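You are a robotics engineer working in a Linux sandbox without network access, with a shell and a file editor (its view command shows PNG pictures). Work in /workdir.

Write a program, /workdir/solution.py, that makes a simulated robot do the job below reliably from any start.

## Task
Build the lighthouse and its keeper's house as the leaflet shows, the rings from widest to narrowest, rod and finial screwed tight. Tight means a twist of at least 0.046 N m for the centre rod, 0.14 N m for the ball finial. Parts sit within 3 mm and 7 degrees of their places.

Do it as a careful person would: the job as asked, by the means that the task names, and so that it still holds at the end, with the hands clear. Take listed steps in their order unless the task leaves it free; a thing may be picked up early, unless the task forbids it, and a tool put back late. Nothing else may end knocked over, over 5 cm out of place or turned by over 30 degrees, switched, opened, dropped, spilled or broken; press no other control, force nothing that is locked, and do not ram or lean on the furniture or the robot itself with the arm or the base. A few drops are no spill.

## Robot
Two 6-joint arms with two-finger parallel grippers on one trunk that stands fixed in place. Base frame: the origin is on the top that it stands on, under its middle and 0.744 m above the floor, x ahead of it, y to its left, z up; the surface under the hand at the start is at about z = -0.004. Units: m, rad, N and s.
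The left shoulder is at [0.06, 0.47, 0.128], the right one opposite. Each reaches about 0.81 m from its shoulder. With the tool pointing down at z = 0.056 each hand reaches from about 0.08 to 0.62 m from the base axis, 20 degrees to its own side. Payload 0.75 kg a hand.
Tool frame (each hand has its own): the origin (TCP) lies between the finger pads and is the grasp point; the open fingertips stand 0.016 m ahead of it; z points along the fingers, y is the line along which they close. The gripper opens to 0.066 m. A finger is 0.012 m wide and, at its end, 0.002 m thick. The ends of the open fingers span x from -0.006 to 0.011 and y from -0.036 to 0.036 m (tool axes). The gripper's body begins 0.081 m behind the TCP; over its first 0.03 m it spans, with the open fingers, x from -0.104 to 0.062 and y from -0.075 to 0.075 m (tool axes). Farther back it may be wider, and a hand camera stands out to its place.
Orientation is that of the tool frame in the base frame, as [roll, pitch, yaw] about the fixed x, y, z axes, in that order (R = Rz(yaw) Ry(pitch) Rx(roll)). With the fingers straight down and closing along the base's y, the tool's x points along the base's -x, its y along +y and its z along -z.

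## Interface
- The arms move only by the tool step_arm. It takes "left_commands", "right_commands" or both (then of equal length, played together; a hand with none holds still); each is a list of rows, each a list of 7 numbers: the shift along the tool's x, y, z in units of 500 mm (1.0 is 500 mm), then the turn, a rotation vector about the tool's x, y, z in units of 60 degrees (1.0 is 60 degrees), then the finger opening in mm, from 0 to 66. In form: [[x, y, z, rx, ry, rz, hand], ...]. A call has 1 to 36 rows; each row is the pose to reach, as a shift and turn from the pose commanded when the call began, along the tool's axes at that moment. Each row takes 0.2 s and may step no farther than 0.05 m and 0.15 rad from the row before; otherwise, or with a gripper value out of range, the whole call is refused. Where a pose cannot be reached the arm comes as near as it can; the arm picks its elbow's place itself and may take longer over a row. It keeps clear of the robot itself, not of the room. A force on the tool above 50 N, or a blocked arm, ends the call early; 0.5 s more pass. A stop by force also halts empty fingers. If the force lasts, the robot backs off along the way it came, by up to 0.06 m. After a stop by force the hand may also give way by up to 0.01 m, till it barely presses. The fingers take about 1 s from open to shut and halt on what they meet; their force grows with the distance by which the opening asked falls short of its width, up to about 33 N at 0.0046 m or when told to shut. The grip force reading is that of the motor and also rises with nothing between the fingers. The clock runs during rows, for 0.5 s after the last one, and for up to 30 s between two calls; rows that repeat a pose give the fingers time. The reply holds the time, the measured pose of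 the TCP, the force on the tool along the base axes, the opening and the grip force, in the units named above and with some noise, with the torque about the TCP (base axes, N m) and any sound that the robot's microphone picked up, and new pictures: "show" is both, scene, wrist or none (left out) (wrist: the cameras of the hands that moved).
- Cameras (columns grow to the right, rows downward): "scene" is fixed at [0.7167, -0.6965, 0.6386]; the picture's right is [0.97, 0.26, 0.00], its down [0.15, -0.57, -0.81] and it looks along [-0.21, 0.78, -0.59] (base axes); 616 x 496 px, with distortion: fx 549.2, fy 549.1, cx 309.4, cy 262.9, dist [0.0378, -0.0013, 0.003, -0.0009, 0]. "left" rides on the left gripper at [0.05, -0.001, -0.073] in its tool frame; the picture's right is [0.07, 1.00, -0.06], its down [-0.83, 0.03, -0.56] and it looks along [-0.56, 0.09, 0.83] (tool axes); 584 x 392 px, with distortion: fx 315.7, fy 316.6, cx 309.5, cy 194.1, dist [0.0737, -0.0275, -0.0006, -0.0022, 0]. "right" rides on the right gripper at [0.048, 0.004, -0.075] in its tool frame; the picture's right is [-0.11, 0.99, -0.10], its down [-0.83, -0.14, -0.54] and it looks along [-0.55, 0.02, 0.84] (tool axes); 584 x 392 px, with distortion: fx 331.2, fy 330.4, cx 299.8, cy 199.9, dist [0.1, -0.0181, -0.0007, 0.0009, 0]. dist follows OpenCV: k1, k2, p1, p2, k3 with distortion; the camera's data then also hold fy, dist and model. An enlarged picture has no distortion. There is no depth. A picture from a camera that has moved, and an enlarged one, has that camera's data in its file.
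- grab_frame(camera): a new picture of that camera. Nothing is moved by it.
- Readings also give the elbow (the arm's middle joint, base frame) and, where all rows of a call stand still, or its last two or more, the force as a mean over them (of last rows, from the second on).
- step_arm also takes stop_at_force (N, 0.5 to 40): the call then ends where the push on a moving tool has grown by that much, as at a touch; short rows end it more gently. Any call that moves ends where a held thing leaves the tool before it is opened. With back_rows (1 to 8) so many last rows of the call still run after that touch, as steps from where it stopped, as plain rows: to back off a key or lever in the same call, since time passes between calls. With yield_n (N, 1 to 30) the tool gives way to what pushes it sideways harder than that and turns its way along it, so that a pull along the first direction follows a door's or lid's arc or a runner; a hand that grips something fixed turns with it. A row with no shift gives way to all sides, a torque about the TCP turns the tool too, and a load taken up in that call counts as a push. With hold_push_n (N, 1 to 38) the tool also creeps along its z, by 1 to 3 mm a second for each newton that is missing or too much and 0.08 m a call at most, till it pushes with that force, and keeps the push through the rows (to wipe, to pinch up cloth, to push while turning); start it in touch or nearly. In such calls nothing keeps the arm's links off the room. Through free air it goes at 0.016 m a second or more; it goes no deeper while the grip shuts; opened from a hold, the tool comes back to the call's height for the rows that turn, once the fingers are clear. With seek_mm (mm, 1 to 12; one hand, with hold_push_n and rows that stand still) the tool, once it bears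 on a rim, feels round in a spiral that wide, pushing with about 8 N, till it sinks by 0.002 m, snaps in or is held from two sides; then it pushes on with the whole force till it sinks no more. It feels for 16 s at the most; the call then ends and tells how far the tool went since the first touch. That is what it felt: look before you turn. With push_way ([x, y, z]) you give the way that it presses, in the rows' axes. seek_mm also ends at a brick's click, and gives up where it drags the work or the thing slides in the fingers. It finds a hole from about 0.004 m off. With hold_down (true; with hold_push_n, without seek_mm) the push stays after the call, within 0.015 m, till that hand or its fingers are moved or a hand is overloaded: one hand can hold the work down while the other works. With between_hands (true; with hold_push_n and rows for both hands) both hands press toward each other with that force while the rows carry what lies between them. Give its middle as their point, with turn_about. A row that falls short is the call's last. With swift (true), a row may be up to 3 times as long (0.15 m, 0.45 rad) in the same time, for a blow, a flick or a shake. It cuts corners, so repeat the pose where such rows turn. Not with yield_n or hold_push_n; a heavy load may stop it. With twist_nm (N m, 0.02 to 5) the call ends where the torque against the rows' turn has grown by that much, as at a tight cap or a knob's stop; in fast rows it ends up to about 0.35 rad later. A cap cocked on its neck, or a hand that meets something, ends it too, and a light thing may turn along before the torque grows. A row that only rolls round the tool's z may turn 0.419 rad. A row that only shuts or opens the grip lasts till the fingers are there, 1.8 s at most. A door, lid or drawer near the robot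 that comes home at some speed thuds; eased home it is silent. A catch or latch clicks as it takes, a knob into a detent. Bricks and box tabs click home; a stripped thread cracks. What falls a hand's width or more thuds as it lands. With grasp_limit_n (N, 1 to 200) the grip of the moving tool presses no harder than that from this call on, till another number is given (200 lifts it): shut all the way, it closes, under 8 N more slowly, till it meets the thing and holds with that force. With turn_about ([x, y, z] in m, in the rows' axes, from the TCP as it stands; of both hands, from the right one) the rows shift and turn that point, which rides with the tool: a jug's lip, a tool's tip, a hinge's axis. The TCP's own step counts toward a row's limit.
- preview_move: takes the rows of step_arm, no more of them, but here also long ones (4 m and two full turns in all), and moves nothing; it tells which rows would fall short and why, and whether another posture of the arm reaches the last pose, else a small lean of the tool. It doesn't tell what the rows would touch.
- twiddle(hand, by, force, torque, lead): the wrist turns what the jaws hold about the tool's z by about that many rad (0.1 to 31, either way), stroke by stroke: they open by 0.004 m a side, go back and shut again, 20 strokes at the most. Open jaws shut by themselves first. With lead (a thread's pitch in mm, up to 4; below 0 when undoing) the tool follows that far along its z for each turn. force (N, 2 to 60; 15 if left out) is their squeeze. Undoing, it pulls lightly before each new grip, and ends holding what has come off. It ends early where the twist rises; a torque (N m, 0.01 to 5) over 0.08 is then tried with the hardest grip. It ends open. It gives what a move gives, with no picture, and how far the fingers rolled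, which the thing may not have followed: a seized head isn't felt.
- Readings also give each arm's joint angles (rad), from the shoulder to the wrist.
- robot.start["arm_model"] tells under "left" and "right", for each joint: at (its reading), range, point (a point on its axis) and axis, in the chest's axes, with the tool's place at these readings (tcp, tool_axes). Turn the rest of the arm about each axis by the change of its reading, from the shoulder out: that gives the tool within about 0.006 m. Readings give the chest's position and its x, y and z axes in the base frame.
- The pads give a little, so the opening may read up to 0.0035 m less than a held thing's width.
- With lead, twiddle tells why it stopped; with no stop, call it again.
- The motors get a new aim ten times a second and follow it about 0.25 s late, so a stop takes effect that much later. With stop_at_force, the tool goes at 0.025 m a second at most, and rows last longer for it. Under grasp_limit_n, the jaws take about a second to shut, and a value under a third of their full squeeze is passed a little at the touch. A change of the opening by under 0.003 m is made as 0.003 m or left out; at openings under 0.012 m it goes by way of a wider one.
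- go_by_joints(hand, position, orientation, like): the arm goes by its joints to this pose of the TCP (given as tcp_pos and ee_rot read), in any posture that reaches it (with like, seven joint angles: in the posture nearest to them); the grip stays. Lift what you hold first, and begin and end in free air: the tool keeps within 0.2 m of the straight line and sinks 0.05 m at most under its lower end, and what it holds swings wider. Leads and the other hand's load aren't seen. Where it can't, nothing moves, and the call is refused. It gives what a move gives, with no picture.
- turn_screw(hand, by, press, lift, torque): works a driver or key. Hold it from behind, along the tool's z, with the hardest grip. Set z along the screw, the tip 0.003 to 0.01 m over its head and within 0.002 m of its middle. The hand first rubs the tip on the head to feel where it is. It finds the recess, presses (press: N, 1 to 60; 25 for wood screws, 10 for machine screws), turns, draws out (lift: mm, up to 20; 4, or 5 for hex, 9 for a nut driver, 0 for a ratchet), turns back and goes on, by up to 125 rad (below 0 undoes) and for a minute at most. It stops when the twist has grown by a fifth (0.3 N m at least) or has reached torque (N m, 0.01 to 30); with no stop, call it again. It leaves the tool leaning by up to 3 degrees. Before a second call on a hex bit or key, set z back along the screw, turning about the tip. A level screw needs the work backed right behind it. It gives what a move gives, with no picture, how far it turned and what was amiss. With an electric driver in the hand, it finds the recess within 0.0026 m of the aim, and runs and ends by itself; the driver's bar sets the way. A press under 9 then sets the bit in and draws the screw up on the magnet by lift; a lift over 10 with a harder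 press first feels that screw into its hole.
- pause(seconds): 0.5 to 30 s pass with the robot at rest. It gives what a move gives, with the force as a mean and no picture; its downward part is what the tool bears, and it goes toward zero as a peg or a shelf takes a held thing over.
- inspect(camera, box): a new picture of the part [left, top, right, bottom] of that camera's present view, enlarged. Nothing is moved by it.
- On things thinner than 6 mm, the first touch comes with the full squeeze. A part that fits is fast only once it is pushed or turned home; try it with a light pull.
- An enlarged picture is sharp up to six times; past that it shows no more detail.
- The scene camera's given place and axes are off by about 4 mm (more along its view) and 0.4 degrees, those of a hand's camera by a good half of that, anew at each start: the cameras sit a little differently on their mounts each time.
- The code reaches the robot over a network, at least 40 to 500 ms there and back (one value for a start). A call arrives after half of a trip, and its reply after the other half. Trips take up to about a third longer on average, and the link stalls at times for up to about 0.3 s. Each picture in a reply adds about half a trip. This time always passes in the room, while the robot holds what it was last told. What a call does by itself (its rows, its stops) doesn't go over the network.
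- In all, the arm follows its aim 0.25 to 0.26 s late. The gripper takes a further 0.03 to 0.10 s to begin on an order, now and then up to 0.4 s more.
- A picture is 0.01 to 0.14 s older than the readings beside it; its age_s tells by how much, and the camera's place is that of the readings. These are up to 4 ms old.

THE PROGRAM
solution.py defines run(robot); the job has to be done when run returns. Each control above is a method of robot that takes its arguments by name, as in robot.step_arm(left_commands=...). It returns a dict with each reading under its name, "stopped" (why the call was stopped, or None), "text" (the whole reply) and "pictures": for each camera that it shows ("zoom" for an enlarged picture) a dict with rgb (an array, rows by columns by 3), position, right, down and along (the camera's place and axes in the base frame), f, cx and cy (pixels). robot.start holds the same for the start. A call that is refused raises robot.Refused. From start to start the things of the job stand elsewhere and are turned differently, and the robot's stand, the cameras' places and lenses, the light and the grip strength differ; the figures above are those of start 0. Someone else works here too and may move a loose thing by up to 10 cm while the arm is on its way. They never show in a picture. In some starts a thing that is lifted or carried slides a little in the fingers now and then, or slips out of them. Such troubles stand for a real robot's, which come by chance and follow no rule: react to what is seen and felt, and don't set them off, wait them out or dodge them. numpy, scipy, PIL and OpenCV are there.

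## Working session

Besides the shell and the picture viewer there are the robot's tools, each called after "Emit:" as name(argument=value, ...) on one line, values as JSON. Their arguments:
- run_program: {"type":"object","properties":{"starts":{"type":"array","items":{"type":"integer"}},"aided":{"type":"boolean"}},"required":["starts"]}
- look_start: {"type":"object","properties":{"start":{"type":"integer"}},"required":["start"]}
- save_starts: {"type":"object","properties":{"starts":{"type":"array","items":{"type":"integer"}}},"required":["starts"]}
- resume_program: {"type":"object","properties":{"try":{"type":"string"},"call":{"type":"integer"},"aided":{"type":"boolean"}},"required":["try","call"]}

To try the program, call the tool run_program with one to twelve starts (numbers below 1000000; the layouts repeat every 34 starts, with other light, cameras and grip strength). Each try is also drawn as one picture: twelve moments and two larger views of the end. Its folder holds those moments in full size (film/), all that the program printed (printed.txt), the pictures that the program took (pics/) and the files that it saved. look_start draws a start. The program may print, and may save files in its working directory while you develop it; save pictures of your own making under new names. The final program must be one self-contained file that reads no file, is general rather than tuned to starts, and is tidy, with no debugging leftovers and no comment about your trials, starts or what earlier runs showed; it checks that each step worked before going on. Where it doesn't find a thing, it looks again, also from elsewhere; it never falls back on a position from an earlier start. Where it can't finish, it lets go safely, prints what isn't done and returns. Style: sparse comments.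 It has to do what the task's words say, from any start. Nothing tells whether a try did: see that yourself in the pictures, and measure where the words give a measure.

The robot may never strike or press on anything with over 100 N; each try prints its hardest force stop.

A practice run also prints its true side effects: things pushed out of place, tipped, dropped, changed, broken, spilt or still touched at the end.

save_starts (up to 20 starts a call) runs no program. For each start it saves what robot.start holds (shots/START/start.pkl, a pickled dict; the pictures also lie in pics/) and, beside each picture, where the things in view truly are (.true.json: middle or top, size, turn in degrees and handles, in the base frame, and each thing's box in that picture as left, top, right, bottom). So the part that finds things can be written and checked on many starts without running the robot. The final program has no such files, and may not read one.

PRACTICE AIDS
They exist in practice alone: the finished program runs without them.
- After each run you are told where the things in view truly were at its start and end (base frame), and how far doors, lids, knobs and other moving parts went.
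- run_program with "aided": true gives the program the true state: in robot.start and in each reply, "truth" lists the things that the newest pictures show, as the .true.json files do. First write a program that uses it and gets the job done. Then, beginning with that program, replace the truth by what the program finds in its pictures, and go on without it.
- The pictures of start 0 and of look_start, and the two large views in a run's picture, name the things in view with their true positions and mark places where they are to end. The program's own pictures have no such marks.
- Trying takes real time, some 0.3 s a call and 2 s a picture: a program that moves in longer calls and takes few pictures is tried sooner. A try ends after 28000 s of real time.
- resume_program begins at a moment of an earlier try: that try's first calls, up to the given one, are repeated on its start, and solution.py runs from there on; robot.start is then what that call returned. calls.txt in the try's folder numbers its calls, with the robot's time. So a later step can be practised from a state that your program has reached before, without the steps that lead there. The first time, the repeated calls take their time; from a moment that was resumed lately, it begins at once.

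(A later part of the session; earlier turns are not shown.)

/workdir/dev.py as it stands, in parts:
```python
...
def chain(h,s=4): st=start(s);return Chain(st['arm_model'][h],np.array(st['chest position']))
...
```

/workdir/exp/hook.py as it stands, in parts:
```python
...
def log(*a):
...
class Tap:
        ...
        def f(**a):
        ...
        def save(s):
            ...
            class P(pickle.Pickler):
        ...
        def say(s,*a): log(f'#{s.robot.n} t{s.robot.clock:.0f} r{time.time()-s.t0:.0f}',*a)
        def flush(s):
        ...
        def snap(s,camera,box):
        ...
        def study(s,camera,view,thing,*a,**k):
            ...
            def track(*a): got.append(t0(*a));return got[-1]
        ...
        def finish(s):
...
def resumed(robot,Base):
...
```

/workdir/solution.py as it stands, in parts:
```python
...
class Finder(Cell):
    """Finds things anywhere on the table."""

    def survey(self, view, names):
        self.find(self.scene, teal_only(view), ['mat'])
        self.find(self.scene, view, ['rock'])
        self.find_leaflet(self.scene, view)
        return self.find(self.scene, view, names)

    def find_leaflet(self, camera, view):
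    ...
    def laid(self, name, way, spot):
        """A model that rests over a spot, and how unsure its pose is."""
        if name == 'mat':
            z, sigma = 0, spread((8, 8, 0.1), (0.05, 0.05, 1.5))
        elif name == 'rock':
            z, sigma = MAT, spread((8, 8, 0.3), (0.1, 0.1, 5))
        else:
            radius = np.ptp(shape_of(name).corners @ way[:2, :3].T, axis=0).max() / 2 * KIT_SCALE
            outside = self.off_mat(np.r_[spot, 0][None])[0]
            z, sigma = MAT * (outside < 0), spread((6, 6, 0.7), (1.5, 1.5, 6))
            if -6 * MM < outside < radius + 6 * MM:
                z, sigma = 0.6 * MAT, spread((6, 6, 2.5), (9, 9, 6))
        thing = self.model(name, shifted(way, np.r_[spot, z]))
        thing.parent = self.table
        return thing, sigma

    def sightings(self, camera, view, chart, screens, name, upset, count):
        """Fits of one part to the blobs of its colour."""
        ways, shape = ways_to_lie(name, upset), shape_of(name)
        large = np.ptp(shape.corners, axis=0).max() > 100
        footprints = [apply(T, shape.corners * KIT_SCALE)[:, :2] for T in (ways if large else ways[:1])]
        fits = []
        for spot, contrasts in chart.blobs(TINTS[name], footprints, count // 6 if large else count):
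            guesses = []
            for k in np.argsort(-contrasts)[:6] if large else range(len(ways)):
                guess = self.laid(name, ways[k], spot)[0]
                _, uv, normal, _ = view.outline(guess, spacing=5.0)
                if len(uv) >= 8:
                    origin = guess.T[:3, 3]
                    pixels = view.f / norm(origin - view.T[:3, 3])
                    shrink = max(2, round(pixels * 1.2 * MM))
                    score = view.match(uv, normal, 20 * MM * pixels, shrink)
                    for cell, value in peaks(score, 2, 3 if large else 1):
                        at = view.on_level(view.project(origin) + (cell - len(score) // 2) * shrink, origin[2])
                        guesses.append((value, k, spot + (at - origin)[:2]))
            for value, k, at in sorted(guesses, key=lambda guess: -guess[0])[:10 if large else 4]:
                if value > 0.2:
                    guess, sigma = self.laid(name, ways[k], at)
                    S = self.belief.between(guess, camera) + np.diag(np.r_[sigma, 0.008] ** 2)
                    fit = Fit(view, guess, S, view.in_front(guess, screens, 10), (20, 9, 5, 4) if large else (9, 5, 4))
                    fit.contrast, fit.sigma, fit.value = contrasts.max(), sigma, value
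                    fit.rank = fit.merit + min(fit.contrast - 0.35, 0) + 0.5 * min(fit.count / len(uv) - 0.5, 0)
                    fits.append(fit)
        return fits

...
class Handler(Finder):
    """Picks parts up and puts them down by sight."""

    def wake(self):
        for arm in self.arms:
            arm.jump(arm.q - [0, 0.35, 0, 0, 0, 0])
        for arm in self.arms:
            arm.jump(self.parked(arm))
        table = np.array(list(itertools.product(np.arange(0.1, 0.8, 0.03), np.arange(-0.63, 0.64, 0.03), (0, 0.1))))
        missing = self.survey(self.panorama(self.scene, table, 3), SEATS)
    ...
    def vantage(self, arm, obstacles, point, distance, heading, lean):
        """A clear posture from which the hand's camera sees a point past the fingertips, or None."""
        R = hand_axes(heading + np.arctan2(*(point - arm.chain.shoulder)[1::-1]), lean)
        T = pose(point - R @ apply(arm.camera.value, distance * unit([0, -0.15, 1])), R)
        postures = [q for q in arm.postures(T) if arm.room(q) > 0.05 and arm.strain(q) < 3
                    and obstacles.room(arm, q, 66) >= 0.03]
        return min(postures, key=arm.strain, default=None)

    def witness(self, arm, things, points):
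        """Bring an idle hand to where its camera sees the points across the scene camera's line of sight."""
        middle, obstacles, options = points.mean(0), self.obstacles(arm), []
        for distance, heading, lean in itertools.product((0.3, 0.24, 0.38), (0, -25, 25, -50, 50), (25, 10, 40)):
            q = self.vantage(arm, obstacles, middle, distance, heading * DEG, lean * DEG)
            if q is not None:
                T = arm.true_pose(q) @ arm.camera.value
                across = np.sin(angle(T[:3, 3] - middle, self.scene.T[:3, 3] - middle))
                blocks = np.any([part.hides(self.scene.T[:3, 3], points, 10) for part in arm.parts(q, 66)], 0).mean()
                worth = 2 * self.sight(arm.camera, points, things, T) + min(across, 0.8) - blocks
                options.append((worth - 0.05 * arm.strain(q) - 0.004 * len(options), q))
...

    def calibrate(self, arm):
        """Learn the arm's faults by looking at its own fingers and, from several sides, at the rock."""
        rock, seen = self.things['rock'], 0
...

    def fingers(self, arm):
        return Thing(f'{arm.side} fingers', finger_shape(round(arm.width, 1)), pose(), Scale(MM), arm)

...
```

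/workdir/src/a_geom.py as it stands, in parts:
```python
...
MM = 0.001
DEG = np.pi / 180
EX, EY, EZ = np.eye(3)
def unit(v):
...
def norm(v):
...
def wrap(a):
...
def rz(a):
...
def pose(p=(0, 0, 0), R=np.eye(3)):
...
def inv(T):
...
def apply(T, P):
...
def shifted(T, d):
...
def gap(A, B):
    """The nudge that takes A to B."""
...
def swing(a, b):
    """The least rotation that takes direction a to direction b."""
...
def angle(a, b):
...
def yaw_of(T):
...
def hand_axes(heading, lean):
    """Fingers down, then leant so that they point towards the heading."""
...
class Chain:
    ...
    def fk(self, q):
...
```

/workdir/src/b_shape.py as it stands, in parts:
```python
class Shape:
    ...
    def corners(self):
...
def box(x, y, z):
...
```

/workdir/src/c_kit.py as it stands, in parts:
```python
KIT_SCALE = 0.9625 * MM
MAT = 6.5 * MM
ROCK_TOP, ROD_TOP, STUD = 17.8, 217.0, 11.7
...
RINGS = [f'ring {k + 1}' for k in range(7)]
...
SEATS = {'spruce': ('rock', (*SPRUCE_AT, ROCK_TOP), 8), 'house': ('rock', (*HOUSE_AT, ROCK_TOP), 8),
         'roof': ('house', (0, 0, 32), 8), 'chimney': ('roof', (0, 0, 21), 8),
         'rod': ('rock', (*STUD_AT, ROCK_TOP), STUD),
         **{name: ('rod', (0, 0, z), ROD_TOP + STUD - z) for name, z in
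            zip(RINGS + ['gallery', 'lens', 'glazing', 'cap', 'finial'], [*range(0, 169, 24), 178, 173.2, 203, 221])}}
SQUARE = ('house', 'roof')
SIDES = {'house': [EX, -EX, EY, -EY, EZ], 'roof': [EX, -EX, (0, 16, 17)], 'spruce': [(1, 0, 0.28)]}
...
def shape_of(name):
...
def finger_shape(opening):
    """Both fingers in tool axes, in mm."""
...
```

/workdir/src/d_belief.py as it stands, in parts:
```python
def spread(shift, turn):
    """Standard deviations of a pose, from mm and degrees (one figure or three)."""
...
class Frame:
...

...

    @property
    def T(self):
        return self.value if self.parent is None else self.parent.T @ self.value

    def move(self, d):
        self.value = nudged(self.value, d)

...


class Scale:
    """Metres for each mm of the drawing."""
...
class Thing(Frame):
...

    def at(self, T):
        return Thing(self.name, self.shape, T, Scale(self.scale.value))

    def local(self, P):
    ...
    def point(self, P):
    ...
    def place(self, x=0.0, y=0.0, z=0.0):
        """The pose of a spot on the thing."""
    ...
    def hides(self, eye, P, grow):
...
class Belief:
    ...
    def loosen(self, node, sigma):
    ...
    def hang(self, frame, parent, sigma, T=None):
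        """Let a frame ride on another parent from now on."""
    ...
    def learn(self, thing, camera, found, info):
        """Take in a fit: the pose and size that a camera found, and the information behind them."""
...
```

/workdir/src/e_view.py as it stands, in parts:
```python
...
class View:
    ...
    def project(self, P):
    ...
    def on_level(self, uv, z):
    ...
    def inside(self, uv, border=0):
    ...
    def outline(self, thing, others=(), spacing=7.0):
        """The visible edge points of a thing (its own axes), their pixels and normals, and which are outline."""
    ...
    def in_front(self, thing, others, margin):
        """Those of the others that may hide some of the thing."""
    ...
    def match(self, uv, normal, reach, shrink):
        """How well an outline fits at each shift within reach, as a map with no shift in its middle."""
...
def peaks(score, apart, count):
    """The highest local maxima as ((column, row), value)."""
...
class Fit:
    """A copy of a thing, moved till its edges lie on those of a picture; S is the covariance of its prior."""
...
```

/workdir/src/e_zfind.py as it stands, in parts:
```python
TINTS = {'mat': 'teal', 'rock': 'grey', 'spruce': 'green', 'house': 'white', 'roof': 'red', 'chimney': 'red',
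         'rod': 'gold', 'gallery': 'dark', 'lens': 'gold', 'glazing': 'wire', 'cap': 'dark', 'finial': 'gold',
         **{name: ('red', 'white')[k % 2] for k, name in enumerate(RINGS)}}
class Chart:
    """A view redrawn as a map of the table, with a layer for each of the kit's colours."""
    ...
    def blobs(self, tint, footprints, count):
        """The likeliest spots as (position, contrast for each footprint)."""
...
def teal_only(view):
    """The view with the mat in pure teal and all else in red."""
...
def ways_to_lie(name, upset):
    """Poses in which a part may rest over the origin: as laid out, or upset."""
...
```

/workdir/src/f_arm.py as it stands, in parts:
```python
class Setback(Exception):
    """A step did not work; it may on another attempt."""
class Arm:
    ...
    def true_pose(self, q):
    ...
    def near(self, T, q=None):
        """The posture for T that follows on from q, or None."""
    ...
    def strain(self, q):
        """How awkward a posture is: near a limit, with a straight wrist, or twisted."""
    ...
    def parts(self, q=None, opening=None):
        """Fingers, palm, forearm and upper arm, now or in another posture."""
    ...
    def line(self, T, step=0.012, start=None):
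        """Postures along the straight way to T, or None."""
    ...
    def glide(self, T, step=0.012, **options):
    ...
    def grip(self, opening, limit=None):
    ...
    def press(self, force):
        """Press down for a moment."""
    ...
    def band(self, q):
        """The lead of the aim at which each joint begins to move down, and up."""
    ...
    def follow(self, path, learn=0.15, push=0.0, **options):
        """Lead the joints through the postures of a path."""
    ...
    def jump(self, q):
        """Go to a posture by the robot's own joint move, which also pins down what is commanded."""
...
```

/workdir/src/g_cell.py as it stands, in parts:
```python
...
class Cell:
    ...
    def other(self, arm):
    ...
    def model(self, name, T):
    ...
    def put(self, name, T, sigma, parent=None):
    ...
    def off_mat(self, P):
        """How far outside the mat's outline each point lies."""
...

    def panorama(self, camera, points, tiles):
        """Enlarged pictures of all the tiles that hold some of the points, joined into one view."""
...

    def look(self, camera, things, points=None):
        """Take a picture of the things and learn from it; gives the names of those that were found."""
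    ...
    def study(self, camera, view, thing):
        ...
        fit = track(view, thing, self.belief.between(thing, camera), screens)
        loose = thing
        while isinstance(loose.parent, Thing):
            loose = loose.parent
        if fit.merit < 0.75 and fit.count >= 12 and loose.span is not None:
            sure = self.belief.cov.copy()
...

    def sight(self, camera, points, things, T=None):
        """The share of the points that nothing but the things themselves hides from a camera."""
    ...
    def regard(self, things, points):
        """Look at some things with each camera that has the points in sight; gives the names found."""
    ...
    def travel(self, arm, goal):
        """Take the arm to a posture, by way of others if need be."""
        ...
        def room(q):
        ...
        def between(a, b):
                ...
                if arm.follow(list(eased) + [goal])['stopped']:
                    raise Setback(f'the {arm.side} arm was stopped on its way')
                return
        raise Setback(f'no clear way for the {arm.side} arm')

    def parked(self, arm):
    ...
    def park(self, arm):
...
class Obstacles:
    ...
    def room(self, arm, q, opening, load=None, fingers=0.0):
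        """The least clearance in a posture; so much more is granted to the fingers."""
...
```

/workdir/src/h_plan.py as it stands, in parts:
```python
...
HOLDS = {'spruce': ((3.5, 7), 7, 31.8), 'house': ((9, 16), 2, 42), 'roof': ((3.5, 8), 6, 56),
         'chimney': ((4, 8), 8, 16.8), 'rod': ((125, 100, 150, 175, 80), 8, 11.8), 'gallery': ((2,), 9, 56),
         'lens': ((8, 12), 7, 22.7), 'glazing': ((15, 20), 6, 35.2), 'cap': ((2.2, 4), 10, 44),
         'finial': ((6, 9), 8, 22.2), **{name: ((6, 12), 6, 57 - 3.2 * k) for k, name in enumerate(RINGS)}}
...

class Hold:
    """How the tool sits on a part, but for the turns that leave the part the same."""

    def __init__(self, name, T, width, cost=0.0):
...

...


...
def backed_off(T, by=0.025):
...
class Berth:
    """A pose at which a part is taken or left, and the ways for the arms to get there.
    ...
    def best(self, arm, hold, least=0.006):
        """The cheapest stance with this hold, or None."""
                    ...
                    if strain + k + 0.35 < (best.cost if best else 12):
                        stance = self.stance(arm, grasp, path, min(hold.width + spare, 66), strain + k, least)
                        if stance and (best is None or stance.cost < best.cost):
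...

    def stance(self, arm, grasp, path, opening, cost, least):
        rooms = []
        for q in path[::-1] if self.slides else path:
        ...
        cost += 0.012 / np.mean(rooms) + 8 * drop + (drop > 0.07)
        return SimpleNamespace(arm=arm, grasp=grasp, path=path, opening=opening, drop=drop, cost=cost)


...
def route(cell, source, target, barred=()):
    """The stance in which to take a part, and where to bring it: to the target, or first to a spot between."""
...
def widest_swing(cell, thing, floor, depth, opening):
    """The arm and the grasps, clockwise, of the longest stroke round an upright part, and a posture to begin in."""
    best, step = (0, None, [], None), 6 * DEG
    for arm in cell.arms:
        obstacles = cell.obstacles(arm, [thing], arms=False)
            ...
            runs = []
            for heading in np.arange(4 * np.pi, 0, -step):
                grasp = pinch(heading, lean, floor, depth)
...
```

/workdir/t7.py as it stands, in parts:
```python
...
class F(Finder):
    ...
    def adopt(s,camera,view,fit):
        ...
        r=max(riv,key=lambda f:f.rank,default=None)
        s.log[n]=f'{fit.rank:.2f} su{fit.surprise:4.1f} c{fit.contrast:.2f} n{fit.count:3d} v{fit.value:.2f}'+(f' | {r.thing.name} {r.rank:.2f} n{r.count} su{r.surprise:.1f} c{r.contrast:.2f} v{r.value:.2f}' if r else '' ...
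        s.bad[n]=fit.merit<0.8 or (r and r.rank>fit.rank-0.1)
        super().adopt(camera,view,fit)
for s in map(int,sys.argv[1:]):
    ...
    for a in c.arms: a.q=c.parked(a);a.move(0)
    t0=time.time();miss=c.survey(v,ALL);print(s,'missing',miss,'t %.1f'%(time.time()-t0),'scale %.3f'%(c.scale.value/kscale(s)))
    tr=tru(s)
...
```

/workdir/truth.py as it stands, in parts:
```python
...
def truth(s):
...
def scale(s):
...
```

```bash
cd /workdir && cat > src/i_find.py <<'E'


TABLE = np.array(box(np.arange(0.1, 0.8, 0.03), np.arange(-0.63, 0.64, 0.03), (0, 0.1)))


class Finder(Cell):
    """Finds things anywhere on the table."""

    def survey(self, camera, view, names):
        """Look for things all over a view; gives the names of those still missing."""
        if 'mat' not in self.things and self.find(camera, teal_only(view), ['mat']):
            return names
        missing = self.find(camera, view, ['rock']) if 'rock' in names else []
        if 'leaflet' not in self.things:
            self.find_leaflet(camera, view)
        return missing + self.find(camera, view, [name for name in names if name != 'rock'])

    def search(self, names):
        """Look for things with the scene camera, then with the hands' cameras; gives the names still missing."""
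        for arm in self.arms:
            self.park(arm)
        return self.scout(self.survey(self.scene, self.panorama(self.scene, TABLE, 3), names))

    def scout(self, names):
        for x, y in itertools.product((0.58, 0.38), (0.12, 0.38, -0.38, -0.12)):
            arm, spot = self.arms[y < 0], np.array([x, y, 0.0])
            obstacles = self.obstacles(arm, arms=False)
            options = (self.vantage(arm, obstacles, spot, distance, heading * DEG, lean * DEG) for distance, heading, lean
                       in itertools.product((0.33, 0.42), (0, 30, -30), (-15, 0, 15)) if 'leaflet' in self.things)
            q = next((q for q in options if q is not None), None) if names else None
            if q is not None:
                self.park(self.other(arm))
                arm.opening = 66.0
                self.travel(arm, q)
                view = self.panorama(arm.camera, TABLE, 2)
                self.study_all(arm.camera, view, [thing for thing in self.things.values() if thing.name not in names])
                names = self.survey(arm.camera, view, names)
        return names

    def vantage(self, arm, obstacles, point, distance, heading, lean):
        """A clear posture from which the hand's camera sees a point past the fingertips, or None."""
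        R = hand_axes(heading + np.arctan2(*(point - arm.chain.shoulder)[1::-1]), lean)
        T = pose(point - R @ apply(arm.camera.value, distance * unit([0, -0.15, 1])), R)
        postures = [q for q in arm.postures(T) if arm.room(q) > 0.05 and arm.strain(q) < 3
                    and obstacles.room(arm, q, 66) >= 0.03]
        return min(postures, key=arm.strain, default=None)

    def study_all(self, camera, view, things):
        """Learn from those of the things that are in plain view; gives the names of any that are not there."""
        gone = []
        for thing in things:
            points = thing.point(thing.shape.corners)
            if thing.name in ('rock', *SEATS) and self.sight(camera, points, [thing]) > 0.9:
                if view.inside(view.project(points)).all() and not self.study(camera, view, thing):
                    gone.append(thing.name)
        return gone

    def find_leaflet(self, camera, view):
        view.T, mat = camera.T, self.things['mat']
        S = np.diag(np.r_[spread((35, 35, 1), (1, 1, 4)), 0.02] ** 2)
        fits = [track(view, self.model('leaflet', mat.place(x=-235) @ pose(R=rz(turn))), S, [])
                for turn in np.arange(-15, 16, 3) * DEG]
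        self.put('leaflet', max(fits, key=lambda fit: fit.merit).thing.T, spread(3, 1))

    def on_rock(self, P):
        rock = self.things.get('rock')
        return np.zeros(len(P), bool) if rock is None else rock.shape.distance(rock.local(P) * (1, 1, 0) + 8 * EZ) < 0

    def laid(self, name, way, spot):
        """A model that rests over a spot, and how unsure its pose is."""
        at = np.r_[spot, 0][None]
        if name == 'mat':
            z, sigma = 0, spread((8, 8, 0.1), (0.05, 0.05, 1.5))
        elif name == 'rock':
            z, sigma = MAT, spread((8, 8, 0.3), (0.1, 0.1, 5))
        elif self.on_rock(at)[0]:
            z, sigma = MAT + ROCK_TOP * self.scale.value, spread((6, 6, 1.5), (5, 5, 6))
        else:
            radius = np.ptp(shape_of(name).corners @ way[:2, :3].T, axis=0).max() / 2 * KIT_SCALE
            outside = self.off_mat(at)[0]
            z, sigma = MAT * (outside < 0), spread((6, 6, 0.7), (1.5, 1.5, 6))
            if -6 * MM < outside < radius + 6 * MM:
                z, sigma = 0.6 * MAT, spread((6, 6, 2.5), (9, 9, 6))
        thing = self.model(name, shifted(way, np.r_[spot, z]))
        thing.parent = self.table
        return thing, sigma

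    def sightings(self, camera, view, chart, screens, name, upset, count):
        """Fits of one part to the blobs of its colour."""
        ways, shape = ways_to_lie(name, upset), shape_of(name)
        large = np.ptp(shape.corners, axis=0).max() > 100
        footprints = [apply(T, shape.corners * KIT_SCALE)[:, :2] for T in (ways if large else ways[:1])]
        fits = []
        for spot, contrasts in chart.blobs(TINTS[name], footprints, count // 6 if large else count):
            guesses = []
            for k in np.argsort(-contrasts)[:6] if large else range(len(ways)):
                guess = self.laid(name, ways[k], spot)[0]
                _, uv, normal, _ = view.outline(guess, spacing=5.0)
                if len(uv) >= 8:
                    origin = guess.T[:3, 3]
                    pixels = view.f / norm(origin - view.T[:3, 3])
                    shrink = max(2, round(pixels * 1.2 * MM))
                    score = view.match(uv, normal, 20 * MM * pixels, shrink)
                    for cell, value in peaks(score, 2, 3 if large else 1):
                        at = view.on_level(view.project(origin) + (cell - len(score) // 2) * shrink, origin[2])
                        guesses.append((value, k, spot + (at - origin)[:2], len(uv)))
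            for value, k, at, whole in sorted(guesses, key=lambda guess: -guess[0])[:10 if large else 4]:
                if value > 0.2:
                    guess, sigma = self.laid(name, ways[k], at)
                    S = self.belief.between(guess, camera) + np.diag(np.r_[sigma, 0.008] ** 2)
                    fit = Fit(view, guess, S, view.in_front(guess, screens, 10), (20, 9, 5, 4) if large else (9, 5, 4))
                    fit.sigma = sigma
                    fit.rank = (fit.merit + min(contrasts.max() - 0.35, 0) + 0.5 * min(fit.count / whole - 0.5, 0)
                                - 0.05 * upset + 0.1 * (name in ('mat', 'rock', 'gallery')))
                    fits.append(fit)
        return fits

    def charts(self, view, screens, names):
        level = self.table.T[2, 3]
        if names == ['mat']:
            yield Chart(view, level + MAT, screens, lambda P: P[:, 0] > 0)
            return
        yield Chart(view, level + 0.018, screens, lambda P: self.off_mat(P) < (0.16 if len(names) > 4 else 0.3))
        if len(names) <= 4 and names != ['rock']:
            yield Chart(view, level + 0.035, [thing for thing in screens if thing.name != 'rock'], self.on_rock)

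    def find(self, camera, view, names):
        """Take on the plainest sightings first; gives the names of the things still missing."""
        names = list(names)
        for count, upsets, least in ((12, [False], 0.8), (30, [False, True], 0.66)):
            if not names:
                break
            view.T = camera.T
            screens = [thing for thing in self.screens(camera) if not {thing.name, thing.root.name} & {*names, 'mat'}]
            fits = [fit for chart in self.charts(view, screens, names) for name in names for upset in upsets
                    for fit in self.sightings(camera, view, chart, screens, name, upset, count)]
            for fit in sorted(fits, key=lambda fit: -fit.rank):
                middle = fit.thing.point(fit.thing.shape.corners.mean(0))[None]
                if fit.thing.name in names and fit.rank > least:
                    if all(other.distance(middle)[0] > 2 * MM for other in screens):
                        names.remove(fit.thing.name)
                        screens.append(self.adopt(camera, view, fit))
        return names

    def adopt(self, camera, view, fit):
        found, since = fit.thing, camera.T @ inv(view.T)
        thing = self.put(found.name, since @ fit.prior, fit.sigma)
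        self.belief.learn(thing, camera, found.at(since @ found.T), fit.info)
        if thing.name == 'rod' and 'rests' not in self.things:
            self.put_rests()
        return thing

    def put_rests(self):
        rod = self.things['rod'].T
        self.put('rests', pose((*rod[:2, 3], self.table.T[2, 3] + MAT), rz(np.arctan2(rod[1, 2], rod[0, 2]))),
                 spread(1, 1))
E
cat > src/j_hand.py <<'E'


SQUEEZE = {'spruce': 25, 'house': 30, 'roof': 30, 'chimney': 25, 'rod': 200, 'glazing': 8}


class Lost(Setback):
    """Things are not where they were thought to be."""

    def __init__(self, *names):
        super().__init__('lost sight of the ' + ' and the '.join(names))
        self.names = list(names)


class Handler(Finder):
    """Picks parts up and puts them down by sight."""

    def calibrate(self, arm):
        """Learn the arm's faults by looking at its own fingers and, from several sides, at the rock."""
        rock, seen = self.things['rock'], 0
        self.park(self.other(arm))
        for distance, heading, lean in ((0.3, 0, 5), (0.26, 45, 10), (0.22, -45, 10), (0.2, 20, 35), (0.17, -15, 20),
                                        (0.36, 25, 15), (0.36, -25, 15), (0.27, 0, 30)):
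            q = self.vantage(arm, self.obstacles(arm), rock.T[:3, 3], distance, heading * DEG, lean * DEG)
            if q is not None and seen < 3:
                arm.opening = 66.0 if seen % 2 == 0 else 40.0
                self.travel(arm, q)
                view = self.overview(arm.camera)
                seen += bool(self.study(arm.camera, view, rock))
                self.study(arm.camera, view, self.fingers(arm))
                self.study_all(arm.camera, view, [thing for thing in self.things.values() if thing is not rock])
        self.look(self.scene, [self.fingers(arm)], apply(arm.T, np.array(box((-15, 15), (-45, 45), (-25, 16))) * MM))

    def fingers(self, arm):
        return Thing(f'{arm.side} fingers', finger_shape(round(arm.width, 1)), pose(), Scale(MM), arm)

    def witness(self, arm, things, points):
        """Bring an idle hand to where its camera sees the points across the scene camera's line of sight."""
        middle, obstacles, options = points.mean(0), self.obstacles(arm), []
        for distance, heading, lean in itertools.product((0.3, 0.24, 0.38), (0, -25, 25, -50, 50), (25, 10, 40)):
            q = self.vantage(arm, obstacles, middle, distance, heading * DEG, lean * DEG)
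            if q is not None:
                T = arm.true_pose(q) @ arm.camera.value
                across = np.sin(angle(T[:3, 3] - middle, self.scene.T[:3, 3] - middle))
                blocks = np.any([part.hides(self.scene.T[:3, 3], points, 10) for part in arm.parts(q, 66)], 0).mean()
                worth = 2 * self.sight(arm.camera, points, things, T) + min(across, 0.8) - blocks
                options.append((worth - 0.05 * arm.strain(q) - 0.004 * len(options), q))
        if options:
            arm.opening = 66.0
            self.travel(arm, max(options, key=lambda option: option[0])[1])

    def pick(self, thing, stance):
        arm = stance.arm
        self.park(self.other(arm))
        arm.opening = stance.opening
        self.travel(arm, stance.path[-1])
        self.belief.loosen(thing, spread((2, 2, 0), (0, 0, 2)))
        for by in (0.01, 0, 0, 0):
            if not self.look(arm.camera, [thing]):
                raise Lost(thing.name)
            goal = backed_off(thing.T @ stance.grasp, by)
            q = arm.near(goal)
            if q is None or self.obstacles(arm, [thing]).room(arm, q, stance.opening, fingers=0.005) < 0.002:
                raise Setback(f'no room to take the {thing.name}')
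            if norm(gap(arm.T, goal)[:3]) < 1.3 * MM:
                break
            arm.glide(goal, 0.006)
        if thing.name == 'rod' and norm((thing.T - self.things['rests'].T)[:2, 3]) < 0.02:
            self.put_rests()
        arm.grip(0.0, SQUEEZE.get(thing.name, 18))
        if not -4.5 < arm.width - stance.width < 2:
            raise Lost(thing.name)
        held = inv(arm.T) @ thing.T
        pinched = apply(held, apply(stance.grasp, (1.4 * MM, 0, 6 * MM)) * EZ)
        self.belief.hang(thing, arm, spread((1, 0.5, 1), (2, 3, 2)), arm.T @ shifted(held, -pinched[1] * EY))
        arm.held = thing
        lifted = shifted(arm.T, 0.03 * EZ)
        arm.glide(lifted if arm.line(lifted) else backed_off(arm.T, 0.02), 0.008)
        self.check_hold(arm)

    def check_hold(self, arm):
        self.belief.loosen(arm.held, spread((1, 0, 1), (0.5, 2, 0.5)))
        if arm.width < 5 or not (self.look(arm.camera, [arm.held]) or self.look(self.scene, [arm.held])):
            raise Lost(arm.held.name)

    def carry(self, arm, berth):
        """Bring the held part over a berth, as it now sits in the hand; gives the stance."""
        for _ in range(3):
            sits = arm.held.value
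            stance = berth.best(arm, Hold(arm.held.name, inv(sits), arm.width + 1), 0.002)
            if stance is None:
                break
            self.travel(arm, stance.path[-1])
            self.check_hold(arm)
            if angle(sits[:3, 2], arm.held.value[:3, 2]) < 4 * DEG and norm((sits - arm.held.value)[:3, 3]) < 6 * MM:
                return stance
        raise Setback(f'the {arm.held.name} sits badly in the hand')

    def tool_for(self, arm, target):
        """The nearest tool pose at which the held part is at the target."""
        held = arm.held.T
        if arm.held.name in SQUARE:
            R = min((target[:3, :3] @ rz(a) for a in (0, np.pi)), key=lambda R: norm(R - held[:3, :3]))
        else:
            R = swing(held[:3, 2], target[:3, 2]) @ held[:3, :3]
        return pose(target[:3, 3], R) @ inv(arm.held.value)

    def let_go(self, arm, stance, base, T, sigma):
        thing, arm.held = arm.held, None
        self.belief.hang(thing, base, sigma, T)
        arm.grip(stance.opening)
        arm.glide(arm.true_pose(stance.path[-1]))

    def set_down(self, arm, berth):
        thing, stance = arm.held, self.carry(arm, berth)
        arm.glide(self.tool_for(arm, shifted(berth.T, 0.008 * EZ)))
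        self.regard([thing], thing.point(thing.shape.corners))
        for depth in (0.002, 0.006, 0.01):
            goal = self.tool_for(arm, shifted(berth.T, -depth * EZ))
            arm.glide(goal, 0.003, learn=0)
            if (arm.T - goal)[2, 3] > 2 * MM:
                break
        self.let_go(arm, stance, self.table, thing.T, spread((2, 2, 1), 2))
        if not self.regard([thing], thing.point(thing.shape.corners)):
            raise Lost(thing.name)
E
cat > src/k_fit.py <<'E'


class Fitter(Handler):
    """Fits parts on their pegs, on the rod and on the threads."""

    def seat(self, name, height=0.0):
        base, at, _ = SEATS[name]
        return self.things[base].place(*at) @ pose(height * EZ)

    def run_of(self, name):
        return SEATS[name][2] * self.scale.value

    def berth(self, thing):
        name = thing.name
        return Berth(self, thing, self.seat(name), self.run_of(name) + 4 * MM, name in RINGS, (8,))

    def offset(self, thing):
        return (inv(self.seat(thing.name)) @ thing.T)[:3, 3]

    def around(self, name, low, high):
        return apply(self.seat(name), box((-0.025, 0, 0.025), (-0.025, 0, 0.025), np.linspace(low, high, 3)))

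    def watch(self, thing, points):
        """Look at a part and what it goes on."""
        base = self.things[SEATS[thing.name][0]]
        stack = list(dict.fromkeys([base.root, base, thing]))
        self.belief.loosen(base.root, spread((0.5, 0.5, 0), (0, 0, 0.3)))
        self.belief.loosen(thing, spread(0.3, 0.4))
        found = self.regard(stack, points)
        if thing.name not in found or not found - {thing.name}:
            raise Lost(thing.name if thing.name not in found else 'rock')

    def thread(self, arm, depth, within):
        """Line the held part up over its peg or rod and lower it till it is on by about this depth."""
        thing = arm.held
        name, run = thing.name, self.run_of(thing.name)
        points = self.around(name, max(run - 0.025, 0.003), run + 0.03)
        self.witness(self.other(arm), [thing, self.things[SEATS[name][0]]], points)
        self.watch(thing, np.vstack([points, thing.point(thing.shape.corners.clip(None, 30))]))
        for _ in range(5):
            for _ in range(4):
                arm.glide(self.tool_for(arm, self.seat(name, run + 3 * MM)), 0.006)
                self.watch(thing, points)
                if norm(self.offset(thing)[:2]) < within:
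                    break
            arm.glide(self.tool_for(arm, self.seat(name, max(run - depth, 0))), 0.003, learn=0)
            self.watch(thing, points)
            if self.offset(thing)[2] < max(run - depth, 0) + 3 * MM:
                return
            arm.glide(shifted(arm.T, 0.006 * EZ), 0.004, learn=0)
        raise Setback(f'the {name} does not go on')

    def press_home(self, arm):
        thing, points = arm.held, self.around(arm.held.name, 0.003, 0.03)
        arm.glide(self.tool_for(arm, self.seat(thing.name)), 0.003, learn=0)
        for force in (6, 12, 20, 28, 34):
            before = arm.T[2, 3]
            arm.press(force)
            self.watch(thing, points)
            if self.offset(thing)[2] < 1.2 * MM and before - arm.T[2, 3] < 0.5 * MM and force > 6:
                return

    def fit(self, arm):
        thing = arm.held
        name, base = thing.name, self.things[SEATS[thing.name][0]]
        stance = self.carry(arm, self.berth(thing))
        if name in PEGGED + SCREWED:
            self.thread(arm, 5.5 * MM, 0.7 * MM)
            if name in PEGGED:
                self.press_home(arm)
            self.let_go(arm, stance, base, thing.T, spread(1, 1.5))
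        else:
            self.thread(arm, 20 * MM, 1.2 * MM)
            arm.glide(self.tool_for(arm, self.seat(name, stance.drop)), 0.007, learn=0)
            self.let_go(arm, stance, base, self.seat(name), spread((1, 1, 3), 1.5))
        self.check(thing, 8 * MM if name in SCREWED else 2.2 * MM)

    def check(self, thing, height):
        points = self.around(thing.name, 0.003, 0.03)
        self.watch(thing, np.vstack([points, thing.point(thing.shape.corners)]))
        offset, seat = self.offset(thing), self.seat(thing.name)
        turn = abs(wrap(2 * yaw_of(inv(seat) @ thing.T))) / 2 * (thing.name in SQUARE)
        if norm(offset[:2]) > 2.2 * MM or offset[2] > height or max(angle(thing.T[:3, 2], seat[:3, 2]), turn) > 5 * DEG:
            raise Setback(f'the {thing.name} does not sit right')

    def screw(self, thing):
        """Run a part down its thread with a light grip, then turn it with the hardest till the pads slip."""
        turner = Turner(self, thing)
        turned, heights = 0.0, [(0.0, self.offset(thing)[2])]
        while turned < 12 * 2 * np.pi:
            turned += turner.stroke(8)
            heights.append((turned, self.offset(thing)[2]))
            earlier = [height for at, height in heights if at < turned - 5]
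            if heights[-1][1] < 1.8 * MM and earlier and earlier[-1] - heights[-1][1] < 0.3 * MM:
                break
        else:
            raise Setback(f'the {thing.name} does not run down its thread')
        turned = 0.0
        while turned < 3.5:
            turned += turner.stroke(200)
        turner.leave()
        self.check(thing, 2.2 * MM)


class Turner:
    """Turns an upright part clockwise, stroke by stroke, by swinging a hand round it."""

    def __init__(self, cell, thing):
        self.cell, self.thing, self.rock = cell, thing, thing.root
        _, depth, width = HOLDS[thing.name]
        floor = ROD_TOP * cell.scale.value / MM - 20 if thing.name == 'rod' else 6
        self.opening = width + 14
        self.arm, self.grasps, middle = widest_swing(cell, thing, floor, depth - 2, self.opening)
        if len(self.grasps) < 5:
            raise Setback(f'no room to turn the {thing.name}')
        self.head = np.array(box((-12, 12), (-12, 12), (floor - 5, floor + 30))) * MM
        arm, half = self.arm, len(self.grasps) // 2
        cell.park(cell.other(arm))
        arm.opening = self.opening
        self.entry = arm.near(backed_off(thing.T @ self.grasps[half]), middle)
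        if self.entry is None:
            self.entry = arm.near(thing.T @ self.grasps[half] @ pose(-0.04 * EZ), middle)
        cell.travel(arm, self.entry)
        self.points = cell.around(thing.name, 0.003, 0.03)
        cell.witness(cell.other(arm), [thing, thing.parent], self.points)
        self.peer()
        arm.glide(thing.T @ self.grasps[half], 0.006)
        self.peer()
        self.sweep(self.grasps[half:])
        self.peer()

    def peer(self):
        self.cell.look(self.arm.camera, [self.thing], apply(self.thing.T, self.head))

    def sweep(self, grasps, **options):
        path = [self.arm.q]
        for grasp in grasps:
            q = self.arm.near(self.thing.T @ grasp, path[-1])
            path.append(path[-1] if q is None else q)
        if self.arm.follow(path[1:] + path[-1:], learn=0, **options)['stopped']:
            raise Setback(f'the hand was stopped while it turned the {self.thing.name}')

    def stroke(self, squeeze):
        arm, cell = self.arm, self.cell
        self.sweep(self.grasps[::-1])
        self.peer()
        self.sweep(self.grasps[:2])
        arm.grip(0.0, squeeze)
        self.sweep(self.grasps[2:])
        arm.grip(self.opening)
        cell.belief.loosen(self.rock, spread((1.5, 1.5, 0), (0, 0, 1.5)))
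        cell.watch(self.thing, self.points)
        return (len(self.grasps) - 2) * SWING_STEP

    def leave(self):
        self.sweep(self.grasps[:len(self.grasps) // 2 - 1:-1])
        self.arm.glide(self.arm.true_pose(self.entry))
E
cat > src/l_job.py <<'E'


class Builder(Fitter):
    """Does the leaflet's steps in order, and tries again where one goes wrong."""

    def __init__(self, robot):
        super().__init__(robot)
        self.todo, self.lost, self.barred = list(SEATS), ['rock', *SEATS], []
        self.raw = list(self.arms)

    def build(self):
        for arm in self.raw:
            arm.jump(arm.q - [0, 0.35, 0, 0, 0, 0])
        for arm in self.raw:
            arm.jump(self.parked(arm))
        failures = 0
        while self.todo:
            try:
                self.step(self.todo[0])
                self.todo.pop(0)
                failures, self.barred = 0, []
            except Setback as setback:
                failures += 1
                self.recover(setback)
                if failures > 7:
                    raise

    def step(self, name):
        if {name, 'rock'} & {*self.lost}:
            self.lost = self.search(self.lost)
        if {name, 'rock'} & {*self.lost}:
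            raise Lost(*self.lost)
        while self.raw:
            self.calibrate(self.raw.pop())
        thing = self.things[name]
        while thing.parent is self.table:
            target = self.berth(thing)
            stance, berth = route(self, Berth(self, thing, thing.T), target, self.barred)
            self.barred.append((stance.arm, stance.grasp))
            self.pick(thing, stance)
            if berth is target:
                self.fit(stance.arm)
            else:
                self.set_down(stance.arm, berth)
                self.barred.pop()
        if name in SCREWED:
            self.screw(thing)

    def recover(self, setback):
        raise setback
E
cat > exp/full.py <<'E'
def traced(Base):
    class T(Base):
        def step(s,n):
            s.save();s.say('STEP',n);super().step(n);t=s.things[n];r=s.things['rock'];tr=s.robot.truth.get('rock',{})
            s.say('DONE',n,s.offset(t)/MM,'rock',r.T[:2,3]/MM,'%.1f'%(yaw_of(r.T)/DEG))
        def pick(s,t,st):
            s.say('pick',st.arm.side,'lean %.0f cost %.1f'%(np.arctan2(-st.grasp[2,0],-st.grasp[2,2])/DEG,st.cost));super().pick(t,st);s.say('width %.1f/%.1f sq %.0f'%(st.arm.width,st.width,st.arm.squeeze),gap(inv(st.grasp),t.value)/spread(1,1))
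        def watch(s,t,P):
            super().watch(t,P);r=s.things['rock']
            log('   ',s.robot.n,sys._getframe(1).f_code.co_name,s.offset(t)/MM,'tilt %.1f'%(angle(t.T[:3,2],s.seat(t.name)[:3,2])/DEG),'rock',r.T[:2,3]/MM,'%.1f'%(yaw_of(r.T)/DEG),t.parent.force if isinstance(t.parent,Arm) else '')
        def let_go(s,arm,st,*a): s.say('let go drop %.0f'%(st.drop/MM));super().let_go(arm,st,*a)
        def recover(s,e): s.say('SETBACK',e,'<',' '.join(f.name for f in traceback.extract_tb(e.__traceback__)[2:]));super().recover(e)
        def panorama(s,cam,*a):
            v=super().panorama(cam,*a);s.flush()
            if 'mat' not in s.things:
                me=os.getcwd().split('start')[-1];cv2.imwrite(f'/workdir/pano/{me}.png',v.rgb[...,::-1])
                pickle.dump(dict(f=v.f,cx=v.centre[0],cy=v.centre[1],T=v.T,start=s.robot.start),open(f'/workdir/pano/{me}.pkl','wb'))
            else: cv2.imwrite(f'P{s.robot.n:04d}.jpg',v.rgb[...,::-1])
            return v
        def survey(s,cam,v,names):
            m=super().survey(cam,v,names);s.say('survey',cam.name,len(names),'missing',m);return m
    return T
def run(robot):
    c=resumed(robot,traced(Builder))
    try:
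        c.build()
        for a in c.arms: c.park(a)
        c.say('FINISHED')
    except Exception: log(traceback.format_exc())
    c.save();c.finish()
E
python3 - <<'E'
p='src/c_kit.py';s=open(p).read()
s=s.replace("SQUARE = ('house', 'roof')","SQUARE, PEGGED, SCREWED = ('house', 'roof'), ('spruce', 'house', 'roof', 'chimney'), ('rod', 'finial')");open(p,'w').write(s)
p='src/d_belief.py';s=open(p).read()
s=s.replace('''    def at(self, T):''','''    @property
    def root(self):
        """The loose thing that it is part of."""
        return self.parent.root if isinstance(self.parent, Thing) else self

    def at(self, T):''');open(p,'w').write(s)
p='src/g_cell.py';s=open(p).read()
s=s.replace('''        loose = thing
        while isinstance(loose.parent, Thing):
            loose = loose.parent
''','''        loose = thing.root
''').replace('''    def panorama(self''','''    def overview(self, camera):
        return self.snap(camera, [0, 0, *camera.size.tolist()])

    def panorama(self''').replace('''                    raise Setback(f'the {arm.side} arm was stopped on its way')
''','''                    raise Setback(f'the {arm.side} arm was stopped on its way')
                if norm(gap(arm.reading, arm.chain.fk(goal)) / spread(8, 3)) > 1:
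                    arm.jump(goal + arm.band(goal).mean(0))
''');open(p,'w').write(s)
p='src/h_plan.py';s=open(p).read()
s=s.replace("stance = self.stance(arm, grasp, path, min(hold.width + spare, 66), strain + k, least)","stance = self.stance(arm, grasp, path, hold.width, spare, strain + k, least)").replace('''    def stance(self, arm, grasp, path, opening, cost, least):
        rooms = []''','''    def stance(self, arm, grasp, path, width, spare, cost, least):
        opening, rooms = min(width + spare, 66), []''').replace("path=path, opening=opening,","path=path, width=width, opening=opening,")
s=s.replace("    best, step = (0, None, [], None), 6 * DEG\n","    best = (0, None, [], None)\n").replace("0, -step)","0, -SWING_STEP)").replace("\n\nclass Hold:","SWING_STEP = 6 * DEG\n\n\nclass Hold:")
open(p,'w').write(s)
E
sed -i 's/miss=c.survey(v,ALL)/miss=c.survey(c.scene,v,["rock"]+ALL)/; s/ c{fit.contrast:.2f}//; s/ v{fit.value:.2f}//; s/ c{r.contrast:.2f} v{r.value:.2f}//; s/        super().adopt/        return super().adopt/' t7.py; python3 t7.py 69 90 | cut -c1-150; ./build.sh exp/hook.py exp/full.py; cat > lg.sh <<'E'
#!/bin/bash
# lg.sh run [pattern] [n]
grep -v '^   [0-9]' runs/$1*/log.txt | grep -E "${2:-.}" | tail -${3:-40} | cut -c1-190
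E
chmod +x lg.sh
```

```text
69 missing [] t 15.3 scale 1.007
  rock     0.93 su 1.3 n180 | rock 0.40 n180 su0.8 [14.  3.  0.] tilt 0
  gallery  0.87 su 0.6 n136 | cap 0.46 n58 su0.4 [14.  2. -4.] tilt 1
  roof     0.79 su 2.5 n 92 [18.  5.  3.] tilt 5
Traceback (most recent call last):
  File "/workdir/t7.py", line 27, in <module>
    Image.fromarray(draw(v,c.things.values())).save(f'v/p{s}.png')
                    ~~~~^^^^^^^^^^^^^^^^^^^^^
  File "/workdir/dev.py", line 30, in draw
    for u in view.outline(t,view.in_front(t,others,0),3)[1]: cv2.circle(im,(int(u[0]),int(u[1])),0 if im.shape[1]<700 else 1,(255,0,255),-1)
             ~~~~~~~~~~~~^^^^^^^^^^^^^^^^^^^^^^^^^^^^^^^
  File "/workdir/src/e_view.py", line 63, in outline
    P, t, rim = thing.shape.edges(thing.local(eye), spacing * depth / self.f / scale)
    ^^^^^^^^^
ValueError: not enough values to unpack (expected 3, got 0)
```

Emit:
run_program(starts=[68,69,72], aided=true)

```text
start 68: the program ran to its end; ended at 68 s after 27 calls; force stops 0; side effects: none; picture: runs/022_start68/film.png
truly, at the start (base frame, m): rock base middle [0.398, 0.112, 0.016], turned 97.0 degrees; tower ring middle [0.375, -0.163, 0.013], turned -51.0 degrees; tower ring middle [0.573, -0.151, 0.013], turned -157.0 degrees; tower ring middle [0.382, 0.258, 0.013], turned 54.0 degrees; tower ring middle [0.573, 0.328, 0.013], turned -168.0 degrees; tower ring middle [0.419, -0.226, 0.013], turned -28.0 degrees; tower ring middle [0.578, 0.197, 0.013], turned 25.0 degrees; tower ring middle [0.542, 0.488, 0.013], turned -9.0 degrees; gallery middle [0.36, -0.249, 0.01], turned -119.0 degrees; beacon lens middle [0.572, 0.112, 0.011], turned 180.0 degrees; lamp glazing middle [0.301, 0.366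, 0.016], turned -164.0 degrees; tower roof middle [0.491, -0.298, 0.004], turned -111.0 degrees; keeper house middle [0.304, 0.441, 0.02], turned 170.0 degrees; house roof middle [0.391, -0.08, 0.015], turned 161.0 degrees; chimney middle [0.433, 0.544, 0.006], turned 27.0 degrees; toy spruce middle [0.57, -0.004, 0.03], turned -85.0 degrees
truly, at the end (base frame, m): rock base middle [0.398, 0.112, 0.016], turned 97.0 degrees; tower ring middle [0.375, -0.163, 0.013], turned -51.0 degrees; tower ring middle [0.573, -0.151, 0.013], turned -157.0 degrees; tower ring middle [0.382, 0.258, 0.013], turned 54.0 degrees; tower ring middle [0.573, 0.328, 0.013], turned -168.0 degrees; tower ring middle [0.419, -0.226, 0.013], turned -28.0 degrees; tower ring middle [0.578, 0.197, 0.013], turned 25.0 degrees; tower ring middle [0.542, 0.488, 0.013], turned -9.0 degrees; gallery middle [0.36, -0.249, 0.01], turned -119.0 degrees; beacon lens middle [0.572, 0.112, 0.011], turned 180.0 degrees; lamp glazing middle [0.301, 0.366, 0.016], turned -164.0 degrees; tower roof middle [0.491, -0.298, 0.004], turned -111.0 degrees; keeper house middle [0.304, 0.441, 0.02], turned 170.0 degrees; house roof middle [0.391, -0.08, 0.015], turned 161.0 degrees; chimney middle [0.433, 0.544, 0.006], turned 27.0 degrees; toy spruce middle [0.58, 0.062, 0.03], turned -92.0 degrees

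start 69: the program ran to its end; ended at 218 s after 121 calls; force stops 0; side effects: none; picture: runs/022_start69/film.png
truly, at the start (base frame, m): rock base middle [0.392, -0.062, 0.013], turned 84.0 degrees; tower ring middle [0.387, -0.499, 0.004], turned -67.0 degrees; tower ring middle [0.296, -0.327, 0.01], turned -112.0 degrees; tower ring middle [0.394, 0.121, 0.01], turned 143.0 degrees; tower ring middle [0.425, 0.323, 0.01], turned -139.0 degrees; tower ring middle [0.574, -0.151, 0.01], turned -69.0 degrees; tower ring middle [0.383, -0.238, 0.01], turned 0.0 degrees; tower ring middle [0.652, 0.103, 0.007], turned 95.0 degrees; gallery middle [0.308, -0.254, 0.007], turned -133.0 degrees; beacon lens middle [0.641, 0.23, 0.009], turned -62.0 degrees; lamp glazing middle [0.337, 0.252, 0.007], turned 69.0 degrees; tower roof middle [0.56, -0.364, 0.006], turned 74.0 degrees; keeper house middle [0.426, 0.227, 0.018], turned 16.0 degrees; house roof middle [0.225, -0.406, 0.01], turned 23.0 degrees; chimney middle [0.551, 0.298, 0.009], turned 55.0 degrees; toy spruce middle [0.475, -0.277, 0.027], turned -63.0 degrees
truly, at the end (base frame, m): rock base middle [0.391, -0.063, 0.013], turned 84.0 degrees; tower ring middle [0.387, -0.499, 0.004], turned -67.0 degrees; tower ring middle [0.296, -0.327, 0.01], turned -112.0 degrees; tower ring middle [0.394, 0.121, 0.01], turned 143.0 degrees; tower ring middle [0.425, 0.323, 0.01], turned -139.0 degrees; tower ring middle [0.574, -0.151, 0.01], turned -69.0 degrees; tower ring middle [0.383, -0.238, 0.01], turned 0.0 degrees; tower ring middle [0.652, 0.103, 0.007], turned 95.0 degrees; gallery middle [0.308, -0.254, 0.007], turned -133.0 degrees; beacon lens middle [0.641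, 0.23, 0.009], turned -62.0 degrees; lamp glazing middle [0.337, 0.252, 0.007], turned 69.0 degrees; tower roof middle [0.56, -0.364, 0.006], turned 74.0 degrees; keeper house middle [0.399, -0.096, 0.035], turned -96.0 degrees; house roof middle [0.225, -0.406, 0.01], turned 23.0 degrees; chimney middle [0.551, 0.298, 0.009], turned 55.0 degrees; toy spruce middle [0.355, -0.146, 0.044], turned 165.0 degrees

start 72: the program ran to its end; ended at 387 s after 283 calls; force stops 0; side effects: none; picture: runs/022_start72/film.png
truly, at the start (base frame, m): rock base middle [0.429, -0.05, 0.012], turned 79.0 degrees; tower ring middle [0.441, 0.122, 0.009], turned -100.0 degrees; tower ring middle [0.415, -0.379, 0.009], turned 153.0 degrees; tower ring middle [0.504, -0.23, 0.009], turned 99.0 degrees; tower ring middle [0.654, 0.013, 0.009], turned 109.0 degrees; tower ring middle [0.459, -0.426, 0.009], turned 139.0 degrees; tower ring middle [0.618, -0.263, 0.009], turned 94.0 degrees; tower ring middle [0.488, 0.239, 0.009], turned -19.0 degrees; gallery middle [0.407, -0.259, 0.006], turned 127.0 degrees; beacon lens middle [0.489, 0.168, 0.007], turned 145.0 degrees; lamp glazing middle [0.394, 0.19, 0.012], turned -23.0 degrees; tower roof middle [0.515, -0.309, 0.006], turned -86.0 degrees; keeper house middle [0.359, 0.255, 0.014], turned 5.0 degrees; house roof middle [0.312, -0.412, 0.009], turned -17.0 degrees; chimney middle [0.553, 0.003, 0.007], turned 172.0 degrees; toy spruce middle [0.629, -0.312, 0.027], turned -10.0 degrees
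truly, at the end (base frame, m): rock base middle [0.43, -0.055, 0.012], turned 79.0 degrees; tower ring middle [0.441, 0.121, 0.009], turned -100.0 degrees; tower ring middle [0.415, -0.38, 0.009], turned 153.0 degrees; tower ring middle [0.504, -0.231, 0.009], turned 99.0 degrees; tower ring middle [0.654, 0.012, 0.009], turned 109.0 degrees; tower ring middle [0.459, -0.427, 0.009], turned 139.0 degrees; tower ring middle [0.618, -0.263, 0.009], turned 94.0 degrees; tower ring middle [0.488, 0.238, 0.009], turned -19.0 degrees; gallery middle [0.407, -0.26, 0.006], turned 127.0 degrees; beacon lens middle [0.489, 0.168, 0.007], turned 145.0 degrees; lamp glazing middle [0.395, 0.19, 0.012], turned -23.0 degrees; tower roof middle [0.515, -0.309, 0.006], turned -86.0 degrees; keeper house middle [0.436, -0.09, 0.034], turned 79.0 degrees; house roof middle [0.436, -0.09, 0.06], turned -100.0 degrees; chimney middle [0.436, -0.09, 0.077], turned 166.0 degrees; toy spruce middle [0.384, -0.137, 0.044], turned 33.0 degrees
```

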